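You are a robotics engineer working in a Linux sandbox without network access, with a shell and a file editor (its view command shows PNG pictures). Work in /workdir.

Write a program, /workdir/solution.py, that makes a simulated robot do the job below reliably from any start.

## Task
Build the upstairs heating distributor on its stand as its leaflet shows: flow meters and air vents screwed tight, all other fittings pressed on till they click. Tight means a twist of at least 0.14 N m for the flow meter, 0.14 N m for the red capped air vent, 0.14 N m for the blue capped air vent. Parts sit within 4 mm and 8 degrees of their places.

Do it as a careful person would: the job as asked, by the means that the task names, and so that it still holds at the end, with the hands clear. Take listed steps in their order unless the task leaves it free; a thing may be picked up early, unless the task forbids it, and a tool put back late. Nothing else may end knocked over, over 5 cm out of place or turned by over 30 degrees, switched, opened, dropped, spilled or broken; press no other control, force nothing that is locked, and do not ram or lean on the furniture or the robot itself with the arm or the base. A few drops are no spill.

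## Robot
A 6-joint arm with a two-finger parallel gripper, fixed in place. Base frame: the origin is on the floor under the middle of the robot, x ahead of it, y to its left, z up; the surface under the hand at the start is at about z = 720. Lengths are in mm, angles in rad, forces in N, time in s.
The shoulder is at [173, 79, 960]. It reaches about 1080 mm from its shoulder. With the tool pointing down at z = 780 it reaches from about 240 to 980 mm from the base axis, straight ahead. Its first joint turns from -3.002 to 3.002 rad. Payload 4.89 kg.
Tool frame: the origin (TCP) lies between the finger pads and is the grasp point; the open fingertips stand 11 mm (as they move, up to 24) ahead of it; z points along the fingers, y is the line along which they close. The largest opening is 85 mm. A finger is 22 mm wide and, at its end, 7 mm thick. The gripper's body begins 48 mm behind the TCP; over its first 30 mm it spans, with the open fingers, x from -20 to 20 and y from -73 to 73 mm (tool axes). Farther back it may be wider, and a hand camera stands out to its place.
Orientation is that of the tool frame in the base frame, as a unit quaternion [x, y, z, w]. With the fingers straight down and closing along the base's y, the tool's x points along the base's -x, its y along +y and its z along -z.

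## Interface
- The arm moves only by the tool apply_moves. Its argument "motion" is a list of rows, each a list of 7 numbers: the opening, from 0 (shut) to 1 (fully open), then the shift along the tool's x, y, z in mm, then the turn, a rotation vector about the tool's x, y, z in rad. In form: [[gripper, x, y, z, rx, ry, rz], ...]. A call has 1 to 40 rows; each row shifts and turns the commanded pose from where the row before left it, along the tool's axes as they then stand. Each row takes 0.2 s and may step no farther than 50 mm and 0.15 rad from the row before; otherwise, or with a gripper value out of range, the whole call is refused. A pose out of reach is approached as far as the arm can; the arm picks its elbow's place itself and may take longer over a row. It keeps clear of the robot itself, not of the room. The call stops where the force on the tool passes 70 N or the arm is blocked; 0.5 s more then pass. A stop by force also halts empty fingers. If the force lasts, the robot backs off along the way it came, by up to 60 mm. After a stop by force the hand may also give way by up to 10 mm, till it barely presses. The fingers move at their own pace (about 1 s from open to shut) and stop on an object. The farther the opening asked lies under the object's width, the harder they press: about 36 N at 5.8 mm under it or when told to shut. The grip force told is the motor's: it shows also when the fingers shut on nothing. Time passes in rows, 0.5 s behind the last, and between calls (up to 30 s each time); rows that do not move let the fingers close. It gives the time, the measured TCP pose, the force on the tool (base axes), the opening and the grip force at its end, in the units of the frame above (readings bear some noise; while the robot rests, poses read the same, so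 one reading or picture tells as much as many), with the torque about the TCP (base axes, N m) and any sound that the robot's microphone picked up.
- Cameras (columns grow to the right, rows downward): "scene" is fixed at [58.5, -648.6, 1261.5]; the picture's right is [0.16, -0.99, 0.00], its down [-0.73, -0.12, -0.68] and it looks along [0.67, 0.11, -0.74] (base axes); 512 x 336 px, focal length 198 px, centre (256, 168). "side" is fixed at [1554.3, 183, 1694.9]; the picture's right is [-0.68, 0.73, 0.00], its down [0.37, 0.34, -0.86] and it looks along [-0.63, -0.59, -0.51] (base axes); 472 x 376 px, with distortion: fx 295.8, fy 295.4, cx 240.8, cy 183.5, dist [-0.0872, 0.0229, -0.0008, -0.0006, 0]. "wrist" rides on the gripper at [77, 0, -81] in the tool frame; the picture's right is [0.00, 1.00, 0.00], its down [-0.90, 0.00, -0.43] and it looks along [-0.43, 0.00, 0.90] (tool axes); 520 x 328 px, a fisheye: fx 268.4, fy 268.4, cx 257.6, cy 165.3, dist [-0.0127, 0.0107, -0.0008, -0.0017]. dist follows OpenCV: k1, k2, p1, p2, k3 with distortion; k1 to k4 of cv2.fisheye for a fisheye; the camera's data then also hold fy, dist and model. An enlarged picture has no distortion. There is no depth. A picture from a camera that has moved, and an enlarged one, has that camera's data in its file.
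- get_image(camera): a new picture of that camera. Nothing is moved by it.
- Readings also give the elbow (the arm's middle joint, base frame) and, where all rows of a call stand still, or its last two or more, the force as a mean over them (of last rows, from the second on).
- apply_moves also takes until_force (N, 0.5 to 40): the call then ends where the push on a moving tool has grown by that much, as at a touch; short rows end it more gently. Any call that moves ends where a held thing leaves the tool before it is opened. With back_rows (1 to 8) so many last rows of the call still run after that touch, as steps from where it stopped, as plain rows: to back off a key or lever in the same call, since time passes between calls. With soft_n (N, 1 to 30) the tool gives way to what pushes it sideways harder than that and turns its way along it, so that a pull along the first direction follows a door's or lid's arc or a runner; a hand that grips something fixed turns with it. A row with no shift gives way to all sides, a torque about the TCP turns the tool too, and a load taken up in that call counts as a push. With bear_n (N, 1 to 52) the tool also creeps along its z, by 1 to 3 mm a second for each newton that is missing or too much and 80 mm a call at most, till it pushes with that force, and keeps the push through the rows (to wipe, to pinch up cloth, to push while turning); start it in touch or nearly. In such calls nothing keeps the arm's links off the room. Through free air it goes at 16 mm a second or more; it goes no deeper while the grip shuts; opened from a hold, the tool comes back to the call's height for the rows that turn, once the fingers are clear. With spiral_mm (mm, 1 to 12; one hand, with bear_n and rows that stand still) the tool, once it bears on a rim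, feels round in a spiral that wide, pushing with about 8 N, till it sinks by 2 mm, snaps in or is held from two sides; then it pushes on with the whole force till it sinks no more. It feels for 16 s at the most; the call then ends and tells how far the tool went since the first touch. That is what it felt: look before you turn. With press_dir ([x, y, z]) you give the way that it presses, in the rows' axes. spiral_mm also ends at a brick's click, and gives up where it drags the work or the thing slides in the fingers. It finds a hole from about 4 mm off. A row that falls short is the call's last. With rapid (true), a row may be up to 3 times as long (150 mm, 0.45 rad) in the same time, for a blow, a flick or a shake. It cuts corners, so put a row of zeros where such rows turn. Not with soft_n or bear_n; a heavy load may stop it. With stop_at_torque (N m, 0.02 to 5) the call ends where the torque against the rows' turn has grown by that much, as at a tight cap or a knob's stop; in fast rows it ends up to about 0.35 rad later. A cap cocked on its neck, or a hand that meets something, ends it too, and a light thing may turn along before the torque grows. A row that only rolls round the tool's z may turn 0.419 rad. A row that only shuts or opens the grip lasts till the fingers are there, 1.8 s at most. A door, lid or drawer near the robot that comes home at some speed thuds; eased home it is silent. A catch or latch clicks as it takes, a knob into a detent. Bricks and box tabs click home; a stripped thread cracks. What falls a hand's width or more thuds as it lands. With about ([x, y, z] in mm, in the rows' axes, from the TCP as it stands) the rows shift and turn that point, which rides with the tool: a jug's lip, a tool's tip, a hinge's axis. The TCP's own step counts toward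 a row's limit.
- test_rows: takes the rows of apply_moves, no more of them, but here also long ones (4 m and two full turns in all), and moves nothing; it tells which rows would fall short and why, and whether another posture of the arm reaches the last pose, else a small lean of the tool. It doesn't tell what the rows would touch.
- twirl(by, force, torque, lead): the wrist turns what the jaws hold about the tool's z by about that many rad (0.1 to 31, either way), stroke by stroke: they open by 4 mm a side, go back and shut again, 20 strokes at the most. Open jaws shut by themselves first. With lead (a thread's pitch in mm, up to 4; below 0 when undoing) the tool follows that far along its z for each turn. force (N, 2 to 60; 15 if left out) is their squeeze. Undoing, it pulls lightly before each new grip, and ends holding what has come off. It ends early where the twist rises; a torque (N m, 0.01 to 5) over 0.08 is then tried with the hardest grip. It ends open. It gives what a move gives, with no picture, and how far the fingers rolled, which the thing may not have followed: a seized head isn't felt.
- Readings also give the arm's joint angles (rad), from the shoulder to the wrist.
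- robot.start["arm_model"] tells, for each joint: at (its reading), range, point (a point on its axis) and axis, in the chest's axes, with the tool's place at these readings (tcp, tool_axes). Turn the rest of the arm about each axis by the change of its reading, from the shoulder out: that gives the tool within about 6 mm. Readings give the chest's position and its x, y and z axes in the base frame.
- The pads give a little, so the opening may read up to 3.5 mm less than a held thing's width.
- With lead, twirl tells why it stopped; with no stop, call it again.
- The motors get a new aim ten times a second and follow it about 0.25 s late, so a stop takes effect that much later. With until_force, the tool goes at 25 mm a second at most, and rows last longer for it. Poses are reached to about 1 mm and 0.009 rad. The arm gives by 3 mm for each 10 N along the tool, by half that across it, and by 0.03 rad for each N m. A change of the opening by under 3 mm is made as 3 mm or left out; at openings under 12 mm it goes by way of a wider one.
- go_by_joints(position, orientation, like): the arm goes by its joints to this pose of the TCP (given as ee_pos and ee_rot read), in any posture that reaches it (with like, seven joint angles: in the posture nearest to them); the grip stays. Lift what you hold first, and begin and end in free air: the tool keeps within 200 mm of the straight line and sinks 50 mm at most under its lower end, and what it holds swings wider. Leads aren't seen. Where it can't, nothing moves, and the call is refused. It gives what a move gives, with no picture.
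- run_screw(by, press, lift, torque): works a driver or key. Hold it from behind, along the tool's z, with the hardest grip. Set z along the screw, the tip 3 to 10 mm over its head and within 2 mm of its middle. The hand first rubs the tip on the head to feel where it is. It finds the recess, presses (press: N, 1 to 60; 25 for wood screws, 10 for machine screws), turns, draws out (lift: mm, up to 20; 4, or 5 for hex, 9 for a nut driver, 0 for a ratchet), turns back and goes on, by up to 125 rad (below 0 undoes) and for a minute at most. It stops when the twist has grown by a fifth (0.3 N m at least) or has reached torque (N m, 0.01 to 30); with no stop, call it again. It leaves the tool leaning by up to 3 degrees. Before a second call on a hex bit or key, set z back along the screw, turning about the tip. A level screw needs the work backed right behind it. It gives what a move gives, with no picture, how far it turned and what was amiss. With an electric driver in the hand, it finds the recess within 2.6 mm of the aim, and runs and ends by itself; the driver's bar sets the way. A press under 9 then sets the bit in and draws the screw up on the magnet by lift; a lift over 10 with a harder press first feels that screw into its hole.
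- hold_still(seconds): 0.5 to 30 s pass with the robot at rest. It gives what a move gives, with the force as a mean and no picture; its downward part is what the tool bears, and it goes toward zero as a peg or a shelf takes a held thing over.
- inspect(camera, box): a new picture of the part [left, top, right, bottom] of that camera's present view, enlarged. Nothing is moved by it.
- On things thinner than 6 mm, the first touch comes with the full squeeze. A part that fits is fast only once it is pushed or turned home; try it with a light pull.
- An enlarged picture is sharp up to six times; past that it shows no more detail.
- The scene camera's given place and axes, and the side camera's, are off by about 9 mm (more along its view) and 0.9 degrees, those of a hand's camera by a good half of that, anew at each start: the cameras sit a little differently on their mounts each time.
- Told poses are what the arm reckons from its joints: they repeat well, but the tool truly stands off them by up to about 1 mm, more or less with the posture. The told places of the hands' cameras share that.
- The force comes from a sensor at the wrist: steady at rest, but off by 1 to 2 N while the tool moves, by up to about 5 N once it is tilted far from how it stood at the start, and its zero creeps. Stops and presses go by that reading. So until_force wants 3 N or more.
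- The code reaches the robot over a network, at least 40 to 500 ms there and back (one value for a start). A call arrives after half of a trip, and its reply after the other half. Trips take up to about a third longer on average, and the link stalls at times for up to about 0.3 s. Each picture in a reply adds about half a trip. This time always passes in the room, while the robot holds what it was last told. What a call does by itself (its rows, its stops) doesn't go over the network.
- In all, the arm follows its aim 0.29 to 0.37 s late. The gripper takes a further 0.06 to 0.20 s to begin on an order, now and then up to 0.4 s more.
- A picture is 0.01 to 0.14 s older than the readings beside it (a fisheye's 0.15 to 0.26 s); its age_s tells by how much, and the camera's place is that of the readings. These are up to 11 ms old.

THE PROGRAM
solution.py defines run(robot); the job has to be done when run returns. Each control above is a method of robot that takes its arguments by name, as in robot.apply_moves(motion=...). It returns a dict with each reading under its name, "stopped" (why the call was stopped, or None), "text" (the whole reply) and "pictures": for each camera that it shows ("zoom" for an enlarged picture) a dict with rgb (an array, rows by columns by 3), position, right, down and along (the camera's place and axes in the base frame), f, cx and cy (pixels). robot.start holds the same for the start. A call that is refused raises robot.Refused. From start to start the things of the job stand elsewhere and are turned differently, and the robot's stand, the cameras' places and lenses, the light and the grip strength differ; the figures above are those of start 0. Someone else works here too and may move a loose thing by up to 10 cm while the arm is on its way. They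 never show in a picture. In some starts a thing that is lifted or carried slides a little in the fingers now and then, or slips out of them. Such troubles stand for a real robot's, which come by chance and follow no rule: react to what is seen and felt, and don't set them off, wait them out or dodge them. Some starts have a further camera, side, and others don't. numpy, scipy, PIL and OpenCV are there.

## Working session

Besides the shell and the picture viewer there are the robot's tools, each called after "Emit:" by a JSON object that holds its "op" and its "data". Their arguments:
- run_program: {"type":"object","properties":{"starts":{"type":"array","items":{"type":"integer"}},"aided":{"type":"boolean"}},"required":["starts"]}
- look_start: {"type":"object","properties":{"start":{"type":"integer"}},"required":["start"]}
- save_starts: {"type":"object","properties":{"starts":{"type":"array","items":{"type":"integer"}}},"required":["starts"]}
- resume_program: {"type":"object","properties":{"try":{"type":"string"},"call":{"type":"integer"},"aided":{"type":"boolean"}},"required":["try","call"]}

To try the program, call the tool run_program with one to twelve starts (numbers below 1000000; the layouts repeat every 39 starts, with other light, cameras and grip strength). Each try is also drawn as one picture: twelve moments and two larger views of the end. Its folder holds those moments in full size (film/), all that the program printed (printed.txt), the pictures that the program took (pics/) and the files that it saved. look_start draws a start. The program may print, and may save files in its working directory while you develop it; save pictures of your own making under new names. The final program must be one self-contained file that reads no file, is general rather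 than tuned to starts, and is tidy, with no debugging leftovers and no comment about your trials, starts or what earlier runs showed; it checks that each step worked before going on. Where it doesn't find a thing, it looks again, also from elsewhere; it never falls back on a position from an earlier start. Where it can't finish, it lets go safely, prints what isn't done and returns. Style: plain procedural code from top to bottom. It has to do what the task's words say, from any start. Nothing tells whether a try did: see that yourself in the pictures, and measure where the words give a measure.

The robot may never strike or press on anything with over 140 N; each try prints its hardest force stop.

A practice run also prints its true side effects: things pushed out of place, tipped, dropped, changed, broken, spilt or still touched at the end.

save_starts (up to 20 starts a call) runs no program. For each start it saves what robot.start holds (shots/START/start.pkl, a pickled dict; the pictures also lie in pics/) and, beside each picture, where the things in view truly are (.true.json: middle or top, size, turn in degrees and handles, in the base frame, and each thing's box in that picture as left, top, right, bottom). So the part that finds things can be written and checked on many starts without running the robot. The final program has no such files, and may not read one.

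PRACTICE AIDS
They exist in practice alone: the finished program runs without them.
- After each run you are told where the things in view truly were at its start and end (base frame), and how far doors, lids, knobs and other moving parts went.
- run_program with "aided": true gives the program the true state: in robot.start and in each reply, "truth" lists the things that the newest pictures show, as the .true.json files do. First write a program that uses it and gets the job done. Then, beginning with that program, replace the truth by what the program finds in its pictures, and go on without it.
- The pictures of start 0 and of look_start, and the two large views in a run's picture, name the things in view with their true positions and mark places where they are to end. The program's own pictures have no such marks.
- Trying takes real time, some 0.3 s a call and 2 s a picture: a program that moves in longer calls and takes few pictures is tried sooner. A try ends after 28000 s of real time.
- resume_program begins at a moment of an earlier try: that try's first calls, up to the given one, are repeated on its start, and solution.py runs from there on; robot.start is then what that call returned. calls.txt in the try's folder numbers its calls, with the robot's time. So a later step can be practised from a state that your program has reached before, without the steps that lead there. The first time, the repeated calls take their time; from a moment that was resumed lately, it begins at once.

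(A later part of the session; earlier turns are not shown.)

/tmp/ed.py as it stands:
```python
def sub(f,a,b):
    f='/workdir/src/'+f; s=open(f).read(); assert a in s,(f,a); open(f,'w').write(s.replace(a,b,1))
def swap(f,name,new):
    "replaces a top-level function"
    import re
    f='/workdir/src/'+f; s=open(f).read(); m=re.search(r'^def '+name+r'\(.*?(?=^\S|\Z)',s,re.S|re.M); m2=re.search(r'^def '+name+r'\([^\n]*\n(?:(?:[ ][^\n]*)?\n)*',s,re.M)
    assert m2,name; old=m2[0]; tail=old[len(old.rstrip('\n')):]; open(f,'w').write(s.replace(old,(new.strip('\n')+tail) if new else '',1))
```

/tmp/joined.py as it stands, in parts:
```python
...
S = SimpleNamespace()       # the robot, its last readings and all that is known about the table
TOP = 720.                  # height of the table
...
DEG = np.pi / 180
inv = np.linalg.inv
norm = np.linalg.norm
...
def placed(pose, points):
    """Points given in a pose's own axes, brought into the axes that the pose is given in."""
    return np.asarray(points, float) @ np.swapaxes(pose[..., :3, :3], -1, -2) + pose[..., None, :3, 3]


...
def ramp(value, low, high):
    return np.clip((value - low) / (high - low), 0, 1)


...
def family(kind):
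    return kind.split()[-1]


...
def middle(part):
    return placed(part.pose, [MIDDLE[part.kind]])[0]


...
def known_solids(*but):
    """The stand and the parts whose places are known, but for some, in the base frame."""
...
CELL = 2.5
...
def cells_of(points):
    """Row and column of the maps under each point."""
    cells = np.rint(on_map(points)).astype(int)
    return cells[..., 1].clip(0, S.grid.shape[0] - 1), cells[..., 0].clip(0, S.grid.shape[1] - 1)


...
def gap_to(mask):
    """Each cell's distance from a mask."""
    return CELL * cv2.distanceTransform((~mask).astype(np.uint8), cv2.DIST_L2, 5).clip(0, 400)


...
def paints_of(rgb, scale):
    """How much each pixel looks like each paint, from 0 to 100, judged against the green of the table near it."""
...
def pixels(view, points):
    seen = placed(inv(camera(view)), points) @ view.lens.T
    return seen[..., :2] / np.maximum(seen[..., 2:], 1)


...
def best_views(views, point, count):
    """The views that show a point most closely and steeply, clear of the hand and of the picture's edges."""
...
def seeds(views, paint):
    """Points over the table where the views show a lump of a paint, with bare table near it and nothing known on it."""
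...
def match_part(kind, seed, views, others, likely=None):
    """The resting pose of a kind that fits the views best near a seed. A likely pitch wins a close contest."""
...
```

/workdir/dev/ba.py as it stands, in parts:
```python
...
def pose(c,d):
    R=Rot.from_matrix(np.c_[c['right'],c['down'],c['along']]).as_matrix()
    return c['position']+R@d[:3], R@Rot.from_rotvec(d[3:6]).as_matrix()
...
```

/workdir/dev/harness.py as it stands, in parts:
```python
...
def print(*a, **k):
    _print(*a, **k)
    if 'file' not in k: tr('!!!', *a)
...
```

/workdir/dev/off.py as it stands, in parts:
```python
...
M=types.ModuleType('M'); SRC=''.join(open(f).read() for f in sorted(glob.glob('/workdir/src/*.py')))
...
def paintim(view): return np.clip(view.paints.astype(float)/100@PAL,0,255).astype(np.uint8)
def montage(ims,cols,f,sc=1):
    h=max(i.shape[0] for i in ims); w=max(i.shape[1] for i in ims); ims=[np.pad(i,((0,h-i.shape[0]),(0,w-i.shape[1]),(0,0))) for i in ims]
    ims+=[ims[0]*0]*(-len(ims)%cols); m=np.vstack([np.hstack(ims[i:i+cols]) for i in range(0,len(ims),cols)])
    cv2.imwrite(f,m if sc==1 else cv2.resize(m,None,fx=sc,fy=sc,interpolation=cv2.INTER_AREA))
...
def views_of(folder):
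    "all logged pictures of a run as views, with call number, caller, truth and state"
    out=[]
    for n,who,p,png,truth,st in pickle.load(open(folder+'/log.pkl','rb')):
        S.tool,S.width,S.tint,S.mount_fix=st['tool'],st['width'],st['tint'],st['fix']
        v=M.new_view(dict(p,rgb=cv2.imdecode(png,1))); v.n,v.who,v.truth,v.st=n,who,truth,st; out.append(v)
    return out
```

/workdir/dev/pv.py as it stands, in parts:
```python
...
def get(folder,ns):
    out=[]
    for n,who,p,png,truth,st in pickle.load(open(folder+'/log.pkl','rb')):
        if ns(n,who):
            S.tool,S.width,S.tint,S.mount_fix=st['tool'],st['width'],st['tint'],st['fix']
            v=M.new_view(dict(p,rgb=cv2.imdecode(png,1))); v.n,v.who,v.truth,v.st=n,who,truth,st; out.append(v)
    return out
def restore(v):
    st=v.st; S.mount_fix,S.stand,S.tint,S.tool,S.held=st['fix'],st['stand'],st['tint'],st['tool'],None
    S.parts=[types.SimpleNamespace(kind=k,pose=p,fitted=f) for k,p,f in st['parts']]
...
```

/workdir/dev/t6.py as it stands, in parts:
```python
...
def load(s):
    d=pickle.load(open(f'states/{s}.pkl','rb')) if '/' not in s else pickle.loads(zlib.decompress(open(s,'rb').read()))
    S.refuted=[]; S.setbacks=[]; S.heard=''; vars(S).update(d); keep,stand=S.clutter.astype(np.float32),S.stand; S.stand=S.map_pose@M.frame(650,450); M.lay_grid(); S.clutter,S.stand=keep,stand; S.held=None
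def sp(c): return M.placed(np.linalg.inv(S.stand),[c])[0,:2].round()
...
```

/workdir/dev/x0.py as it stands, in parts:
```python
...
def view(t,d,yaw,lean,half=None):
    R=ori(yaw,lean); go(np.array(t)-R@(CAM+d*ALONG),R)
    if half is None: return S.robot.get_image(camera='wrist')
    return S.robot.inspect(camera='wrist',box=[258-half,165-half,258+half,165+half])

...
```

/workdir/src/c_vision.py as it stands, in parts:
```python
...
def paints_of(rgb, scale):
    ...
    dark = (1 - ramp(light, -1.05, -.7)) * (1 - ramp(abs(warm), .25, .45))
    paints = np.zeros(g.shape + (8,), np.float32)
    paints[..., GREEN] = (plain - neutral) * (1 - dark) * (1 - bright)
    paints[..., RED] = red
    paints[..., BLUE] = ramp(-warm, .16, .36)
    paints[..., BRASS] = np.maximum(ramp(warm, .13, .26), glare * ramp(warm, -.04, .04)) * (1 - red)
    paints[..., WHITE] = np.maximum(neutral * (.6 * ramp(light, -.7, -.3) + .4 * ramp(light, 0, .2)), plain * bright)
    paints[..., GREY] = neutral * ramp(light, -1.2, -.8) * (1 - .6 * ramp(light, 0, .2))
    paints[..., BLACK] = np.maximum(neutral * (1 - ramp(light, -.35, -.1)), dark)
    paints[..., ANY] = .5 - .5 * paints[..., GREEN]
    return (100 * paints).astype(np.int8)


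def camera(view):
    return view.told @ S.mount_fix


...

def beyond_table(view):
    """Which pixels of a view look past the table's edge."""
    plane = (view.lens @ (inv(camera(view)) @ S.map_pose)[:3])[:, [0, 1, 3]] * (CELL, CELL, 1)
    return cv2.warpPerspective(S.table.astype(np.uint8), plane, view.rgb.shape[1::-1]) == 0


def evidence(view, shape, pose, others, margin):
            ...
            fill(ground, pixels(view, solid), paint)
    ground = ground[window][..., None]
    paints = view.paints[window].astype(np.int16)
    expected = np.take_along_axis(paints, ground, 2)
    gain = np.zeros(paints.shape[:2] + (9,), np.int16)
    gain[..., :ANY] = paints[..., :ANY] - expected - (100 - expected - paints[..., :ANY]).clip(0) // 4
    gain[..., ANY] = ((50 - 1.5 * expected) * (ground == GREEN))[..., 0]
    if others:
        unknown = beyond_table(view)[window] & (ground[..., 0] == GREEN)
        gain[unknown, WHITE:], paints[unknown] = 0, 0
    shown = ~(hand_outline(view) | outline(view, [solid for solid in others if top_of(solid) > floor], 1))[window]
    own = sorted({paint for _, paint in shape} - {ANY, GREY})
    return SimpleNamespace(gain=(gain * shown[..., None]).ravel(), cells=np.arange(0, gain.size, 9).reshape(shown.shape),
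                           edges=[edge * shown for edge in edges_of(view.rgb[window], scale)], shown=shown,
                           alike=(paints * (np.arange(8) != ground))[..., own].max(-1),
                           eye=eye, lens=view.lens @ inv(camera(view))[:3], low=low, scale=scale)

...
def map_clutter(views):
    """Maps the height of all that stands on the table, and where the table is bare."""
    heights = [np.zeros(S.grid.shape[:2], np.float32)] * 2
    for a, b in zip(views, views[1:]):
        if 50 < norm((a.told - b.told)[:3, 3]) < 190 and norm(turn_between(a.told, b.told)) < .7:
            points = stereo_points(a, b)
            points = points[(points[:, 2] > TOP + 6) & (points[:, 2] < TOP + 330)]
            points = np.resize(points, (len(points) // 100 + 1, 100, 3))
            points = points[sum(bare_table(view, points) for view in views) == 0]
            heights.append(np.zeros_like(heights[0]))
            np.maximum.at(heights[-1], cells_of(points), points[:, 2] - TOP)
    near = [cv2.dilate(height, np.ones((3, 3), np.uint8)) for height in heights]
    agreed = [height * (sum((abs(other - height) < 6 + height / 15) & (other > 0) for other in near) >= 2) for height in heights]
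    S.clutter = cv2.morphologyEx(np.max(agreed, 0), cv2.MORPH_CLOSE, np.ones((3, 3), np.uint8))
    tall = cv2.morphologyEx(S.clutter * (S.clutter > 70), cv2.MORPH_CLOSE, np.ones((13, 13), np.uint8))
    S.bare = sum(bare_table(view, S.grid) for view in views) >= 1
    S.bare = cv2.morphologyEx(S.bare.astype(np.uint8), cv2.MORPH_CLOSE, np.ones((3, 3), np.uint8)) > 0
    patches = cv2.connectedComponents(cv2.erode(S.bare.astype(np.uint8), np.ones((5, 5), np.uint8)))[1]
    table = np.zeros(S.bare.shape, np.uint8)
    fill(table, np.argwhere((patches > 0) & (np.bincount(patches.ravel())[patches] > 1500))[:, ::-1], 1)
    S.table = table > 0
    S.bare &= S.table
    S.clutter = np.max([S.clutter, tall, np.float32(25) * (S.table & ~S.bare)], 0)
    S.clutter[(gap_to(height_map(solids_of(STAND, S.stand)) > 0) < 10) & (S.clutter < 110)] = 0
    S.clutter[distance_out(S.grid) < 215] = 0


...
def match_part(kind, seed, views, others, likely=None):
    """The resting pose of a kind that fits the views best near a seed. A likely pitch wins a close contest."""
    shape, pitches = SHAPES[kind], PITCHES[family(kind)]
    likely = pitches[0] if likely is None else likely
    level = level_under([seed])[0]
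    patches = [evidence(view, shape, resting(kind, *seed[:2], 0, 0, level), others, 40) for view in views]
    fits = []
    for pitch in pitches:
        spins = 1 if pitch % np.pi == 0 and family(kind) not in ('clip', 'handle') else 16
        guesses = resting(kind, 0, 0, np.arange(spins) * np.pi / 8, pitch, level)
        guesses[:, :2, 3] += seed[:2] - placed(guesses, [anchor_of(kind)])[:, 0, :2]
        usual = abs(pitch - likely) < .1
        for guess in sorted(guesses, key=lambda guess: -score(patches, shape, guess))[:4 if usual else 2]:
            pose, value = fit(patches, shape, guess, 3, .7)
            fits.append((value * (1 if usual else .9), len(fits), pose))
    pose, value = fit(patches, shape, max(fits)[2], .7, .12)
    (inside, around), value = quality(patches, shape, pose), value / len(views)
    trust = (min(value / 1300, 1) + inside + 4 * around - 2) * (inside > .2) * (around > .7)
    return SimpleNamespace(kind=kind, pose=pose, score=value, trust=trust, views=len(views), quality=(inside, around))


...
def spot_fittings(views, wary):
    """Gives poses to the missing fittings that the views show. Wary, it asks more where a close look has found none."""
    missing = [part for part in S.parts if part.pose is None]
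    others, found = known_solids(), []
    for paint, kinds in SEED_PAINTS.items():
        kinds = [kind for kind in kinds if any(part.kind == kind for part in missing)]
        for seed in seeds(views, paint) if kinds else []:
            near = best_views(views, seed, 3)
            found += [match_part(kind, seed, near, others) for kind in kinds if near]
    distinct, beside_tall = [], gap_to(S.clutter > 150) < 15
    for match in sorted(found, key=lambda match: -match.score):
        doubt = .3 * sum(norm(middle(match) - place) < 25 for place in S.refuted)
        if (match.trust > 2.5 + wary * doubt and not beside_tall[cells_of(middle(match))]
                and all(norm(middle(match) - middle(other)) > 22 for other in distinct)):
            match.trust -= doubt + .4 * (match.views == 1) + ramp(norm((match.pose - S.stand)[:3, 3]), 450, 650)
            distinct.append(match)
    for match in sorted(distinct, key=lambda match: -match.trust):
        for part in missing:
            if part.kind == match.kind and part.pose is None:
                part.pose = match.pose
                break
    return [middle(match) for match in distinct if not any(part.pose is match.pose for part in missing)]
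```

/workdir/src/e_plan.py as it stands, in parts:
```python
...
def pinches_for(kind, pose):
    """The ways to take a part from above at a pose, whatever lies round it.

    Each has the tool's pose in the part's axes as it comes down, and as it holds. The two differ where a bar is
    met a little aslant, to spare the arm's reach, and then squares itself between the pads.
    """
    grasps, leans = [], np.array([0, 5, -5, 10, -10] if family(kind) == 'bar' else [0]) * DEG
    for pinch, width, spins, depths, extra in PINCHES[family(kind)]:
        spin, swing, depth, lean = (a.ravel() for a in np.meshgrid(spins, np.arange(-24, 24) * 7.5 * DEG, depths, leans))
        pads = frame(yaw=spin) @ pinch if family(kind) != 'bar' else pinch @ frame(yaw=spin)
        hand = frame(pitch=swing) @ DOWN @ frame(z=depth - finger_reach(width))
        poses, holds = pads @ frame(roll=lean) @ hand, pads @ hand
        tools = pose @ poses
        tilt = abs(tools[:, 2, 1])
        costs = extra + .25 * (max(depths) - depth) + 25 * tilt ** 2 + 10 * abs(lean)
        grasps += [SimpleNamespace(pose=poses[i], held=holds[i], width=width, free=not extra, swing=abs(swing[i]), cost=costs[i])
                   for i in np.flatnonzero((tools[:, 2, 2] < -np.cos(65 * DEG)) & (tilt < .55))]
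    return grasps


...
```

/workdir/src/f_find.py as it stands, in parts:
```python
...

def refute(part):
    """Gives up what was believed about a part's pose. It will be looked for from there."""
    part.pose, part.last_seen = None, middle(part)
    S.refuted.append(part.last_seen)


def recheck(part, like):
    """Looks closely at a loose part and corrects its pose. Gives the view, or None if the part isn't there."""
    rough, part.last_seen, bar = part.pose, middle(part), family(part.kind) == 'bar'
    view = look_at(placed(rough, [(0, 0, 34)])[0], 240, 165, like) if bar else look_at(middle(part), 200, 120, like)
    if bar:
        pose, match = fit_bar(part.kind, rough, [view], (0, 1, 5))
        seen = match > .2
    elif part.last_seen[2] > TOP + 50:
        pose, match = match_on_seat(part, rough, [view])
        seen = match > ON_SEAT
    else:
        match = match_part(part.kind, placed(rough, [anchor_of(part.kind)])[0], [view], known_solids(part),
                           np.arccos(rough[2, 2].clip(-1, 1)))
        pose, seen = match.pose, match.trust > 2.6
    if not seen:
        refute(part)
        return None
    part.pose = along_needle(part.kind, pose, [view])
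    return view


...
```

View /workdir/view/a.png

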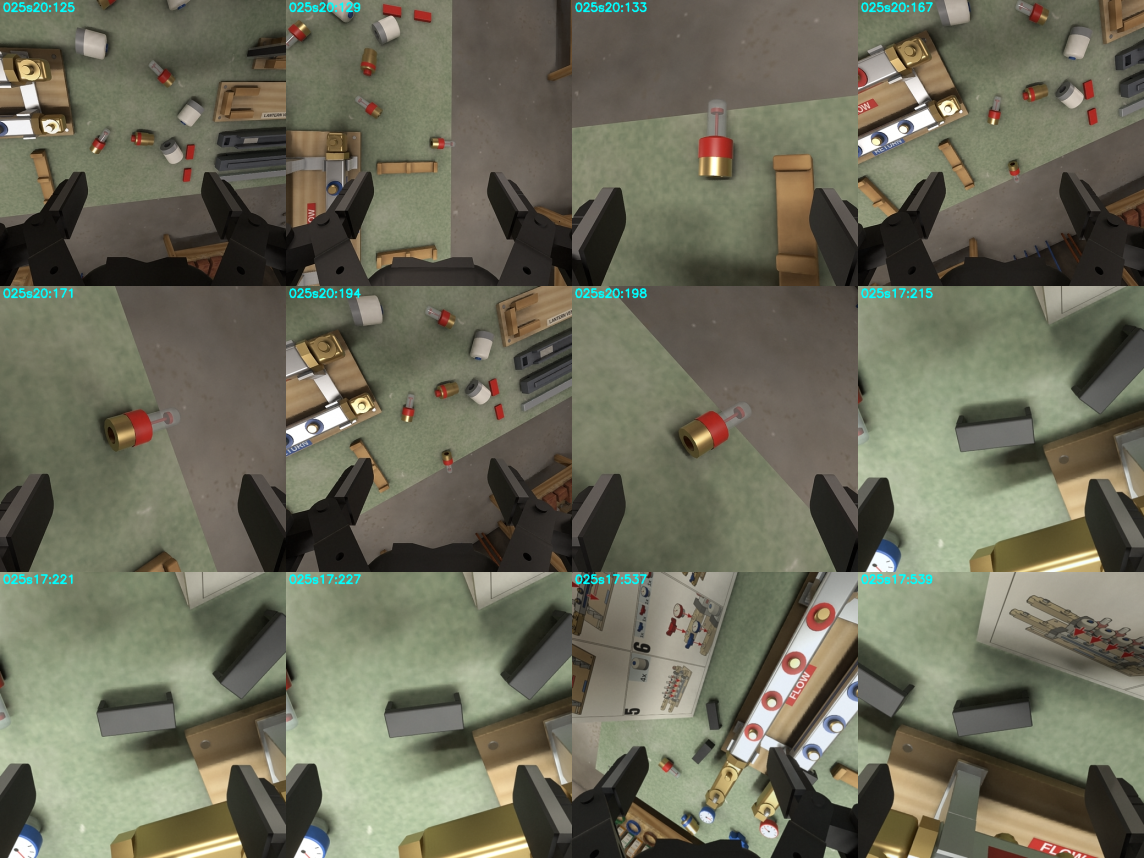

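```bash
cd /workdir && sed -n 207,209p runs/025_start20/calls.txt | cut -c1-300; cat > /tmp/a.py <<'E'
import sys; sys.path.insert(0,'dev')
from t6 import *
import pv
load('runs/025_start17/state_0213.bin')
for v in pv.get('runs/025_start17',lambda n,w:n in (215,221,227,233)):
    pv.restore(v); seed=M.placed(S.stand,[(-207,111,18)])[0]
    part=min([p for p in S.parts if p.kind=='clip' and p.pose is not None],key=lambda p:np.linalg.norm(M.middle(p)-seed))
    m=M.match_part('clip',seed,[v],M.known_solids(part),0); print(v.n,m.trust,m.score,m.quality,m.pose[2,2],sp(M.middle(m)))
load('runs/025_start15/state_0045.bin' if 0 else '15')
V=[v for v in views_of('runs/025_start15') if 'scan' in v.who][:19]
for v in V: v.paints=M.paints_of(v.rgb,v.lens[0,0]/(v.told[2,3]-720))
c=np.array([549,-155,740.]); print(sp(c)); sd=M.seeds(V,M.WHITE); print([sp(s) for s in sd if np.linalg.norm(s-c)<80])
near=M.best_views(V,c,3); m=M.match_part('actuator',c,near,M.known_solids()); print(len(near),m.trust,m.score,m.quality,sp(M.middle(m)), M.gap_to(S.clutter>150)[M.cells_of(c)], S.clutter[M.cells_of(c)])
ims=[]
for v in near:
    u=M.pixels(v,[c])[0].astype(int); w=np.s_[max(u[1]-70,0):u[1]+70,max(u[0]-70,0):u[0]+70]; ims+=[v.rgb[...,::-1][w].copy(),paintim(v)[w].copy()]
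montage(ims,6,'view/a.png',1.5)
E
python /tmp/a.py
```

```text
207 503.5 s apply_moves
208 505.2 s apply_moves
209 507.0 s apply_moves
215 0.0 355.2095456808987 (np.float64(0.08738852720795971), np.float64(0.8956938775510204)) 1.0 [-206.  111.]
221 0.0 357.9620642986159 (np.float64(0.09154584615384616), np.float64(0.8947740345110928)) 1.0 [-206.  111.]
227 0.0 349.43353841341866 (np.float64(0.085821533203125), np.float64(0.8956079151366789)) 1.0 [-206.  111.]
233 0.0 362.0131230532149 (np.float64(0.09441954445260838), np.float64(0.8951326530612245)) 1.0 [-206.  111.]
[127. 142.]
[array([125., 140.]), array([160., 175.]), array([ 75., 177.])]
3 0.0 2309.766199532949 (np.float64(0.8068438796680497), np.float64(0.43426840633737185)) [129. 148.] 100.9845 37.641865
```

View /workdir/view/a.png

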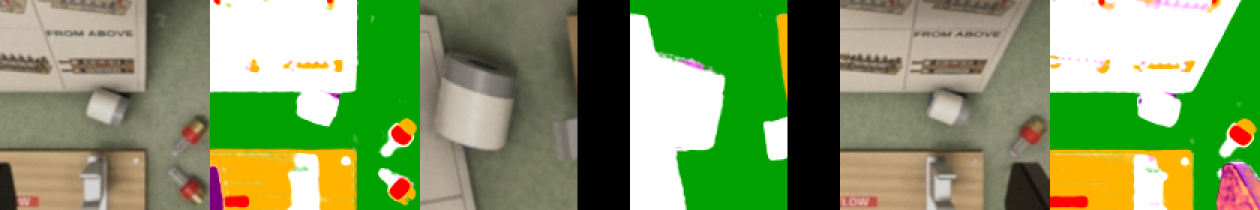

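```bash
cd /workdir && cat > /tmp/a.py <<'E'
import sys; sys.path.insert(0,'dev')
from t6 import *
import pv
for v in pv.get('runs/025_start17',lambda n,w:n in (215,)):
    print(v.st['tint'],S.tint, v.rgb.shape)
    for u in ((250,255),(200,255),(300,250),(250,120),(100,255),(250,330),(470,150)): print(u,v.rgb[u[1]-4:u[1]+4,u[0]-4:u[0]+4].mean((0,1)).round(),v.paints[u[1],u[0]])
    montage([v.rgb[...,::-1].copy(),paintim(v)],2,'view/a.png',1)
E
python /tmp/a.py
```

```text
[np.float32(0.2662034), np.float32(0.12829113), np.float32(4.92467)] [np.float32(0.2619958), np.float32(0.12270832), np.float32(5.0232162)] (520, 520, 3)
(250, 255) [111. 112. 108.] [  0   0   0   0  60 100   2  50]
(200, 255) [68. 68. 63.] [  0   0   0   0  10 100 100  50]
(300, 250) [115. 115. 112.] [  0   0   0   0  60 100   0  50]
(250, 120) [131. 141. 112.] [100   0   0   0   0   0   0   0]
(100, 255) [160. 173. 143.] [100   0   0   0   0   0   0   0]
(250, 330) [ 96. 103.  82.] [100   0   0   0   0   0   0   0]
(470, 150) [80. 80. 77.] [  0   0   0   0  60 100  30  50]
```

View /workdir/view/a.png

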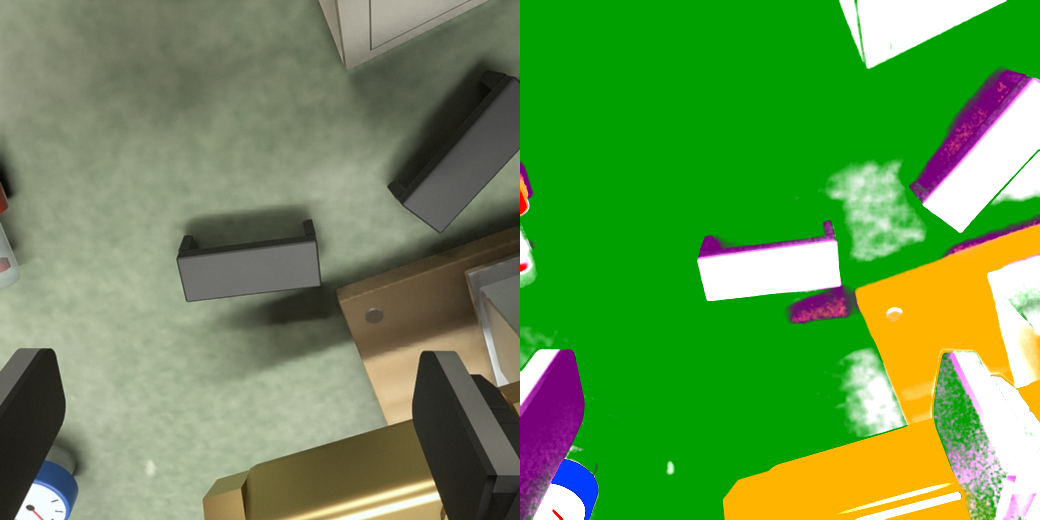

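```bash
cd /workdir && cat > /tmp/e.py <<'E'
import sys; sys.path.insert(0,'dev')
from ed import *
sub('c_vision.py',"np.maximum(neutral * (1 - ramp(light, -.35, -.1)), dark)","np.maximum(neutral * (1 - .45 * ramp(light, -.35, -.1) - .55 * ramp(light, -.08, .1)), dark)")
swap('c_vision.py','beyond_table','''
def off_ground(view):
    """Which pixels of a view look past the table's edge, or at something large that stands on it."""
    plane = (view.lens @ (inv(camera(view)) @ S.map_pose)[:3])[:, [0, 1, 3]] * (CELL, CELL, 1)
    return cv2.warpPerspective(S.ground.astype(np.uint8), plane, view.rgb.shape[1::-1]) == 0
''')
sub('c_vision.py',"beyond_table(view)[window]","off_ground(view)[window]")
sub('c_vision.py',"    S.bare &= S.table\n","    S.bare &= S.table\n    S.ground = S.table & (cv2.morphologyEx(S.bare.astype(np.uint8), cv2.MORPH_CLOSE, np.ones((33, 33), np.uint8)) > 0)\n")
sub('c_vision.py',"""    trust = (min(value / 1300, 1) + inside + 4 * around - 2) * (inside > .2) * (around > .7)
""","""    remote = ramp(norm((pose - S.stand)[:3, 3]), 450, 650)
    trust = (min(value / 1300, 1) + inside + 4 * around - 2 - remote) * (inside > .2) * (around > .7)
""")
sub('c_vision.py',"match.trust -= doubt + .4 * (match.views == 1) + ramp(norm((match.pose - S.stand)[:3, 3]), 450, 650)","match.trust -= doubt + .4 * (match.views == 1)")
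sub('f_find.py',"match.trust > 2.6","match.trust > 2.4")
sub('f_find.py',"""        refute(part)
        return None""","""        refute(part)
        S.setbacks.append(view.tool)
        return None""")
sub('e_plan.py',"if family(kind) == 'bar' else [0]) * DEG","if family(kind) == 'bar' and pose[2, 3] < TOP + 22 else [0]) * DEG")
sub('e_plan.py',"The two differ where a bar is\n    met a little aslant","The two differ where a bar on\n    its rests is met a little aslant")
E
python /tmp/e.py; cat dev/reg.sh; python dev/t7.py runs/025_start15 runs/025_start17;  python dev/build.py "pre=assemble=lambda:True"
```

```text
cd /workdir; (python dev/t7.py runs/022_start{35,37,17,20,21} runs/014_start{1,10,11} runs/017_start{4,6} > /tmp/o1.txt &  python dev/t7.py runs/019_start{0,2,3,8,9,13} runs/014_start5 runs/022_start{29,23,30} > /tmp/o2.txt; wait) 2>&1 | tail -3; cat /tmp/o1.txt /tmp/o2.txt | sed 's/np.float64//g; s/True calib.*//; s/runs.//; s/odd \[\]//; s/err \[[^]]*\] min trust//' | cut -c1-150 | tr '\n' ' ' | sed 's/ 0\([12]\)/\n0\1/g; s/  */ /g'
runs/025_start15 True calib 0.30 stand [ 0.56 -0.23] -0.04 base [-109.  598.] t 23 33
   actuator     at [131. 146.] err [0.1 5.  0. ] yaw 177 tilt 90/91 (1883, array([0.56, 0.82]))
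   unused red handle [ 451. -210.] 2.6
   unused red handle [ 450. -138.] 2.61
   err [0.97 1.14] min trust (np.float64(2.85), 'actuator') odd []
runs/025_start17 True calib 0.29 stand [-1.93  1.26] -0.16 base [-108.  696.] t 24 24
   unused red handle [ 451. -206.] 2.59
   unused red handle [ 451. -137.] 2.68
   err [1.75 0.66] min trust (np.float64(3.35), 'meter') odd []
1741 lines
```

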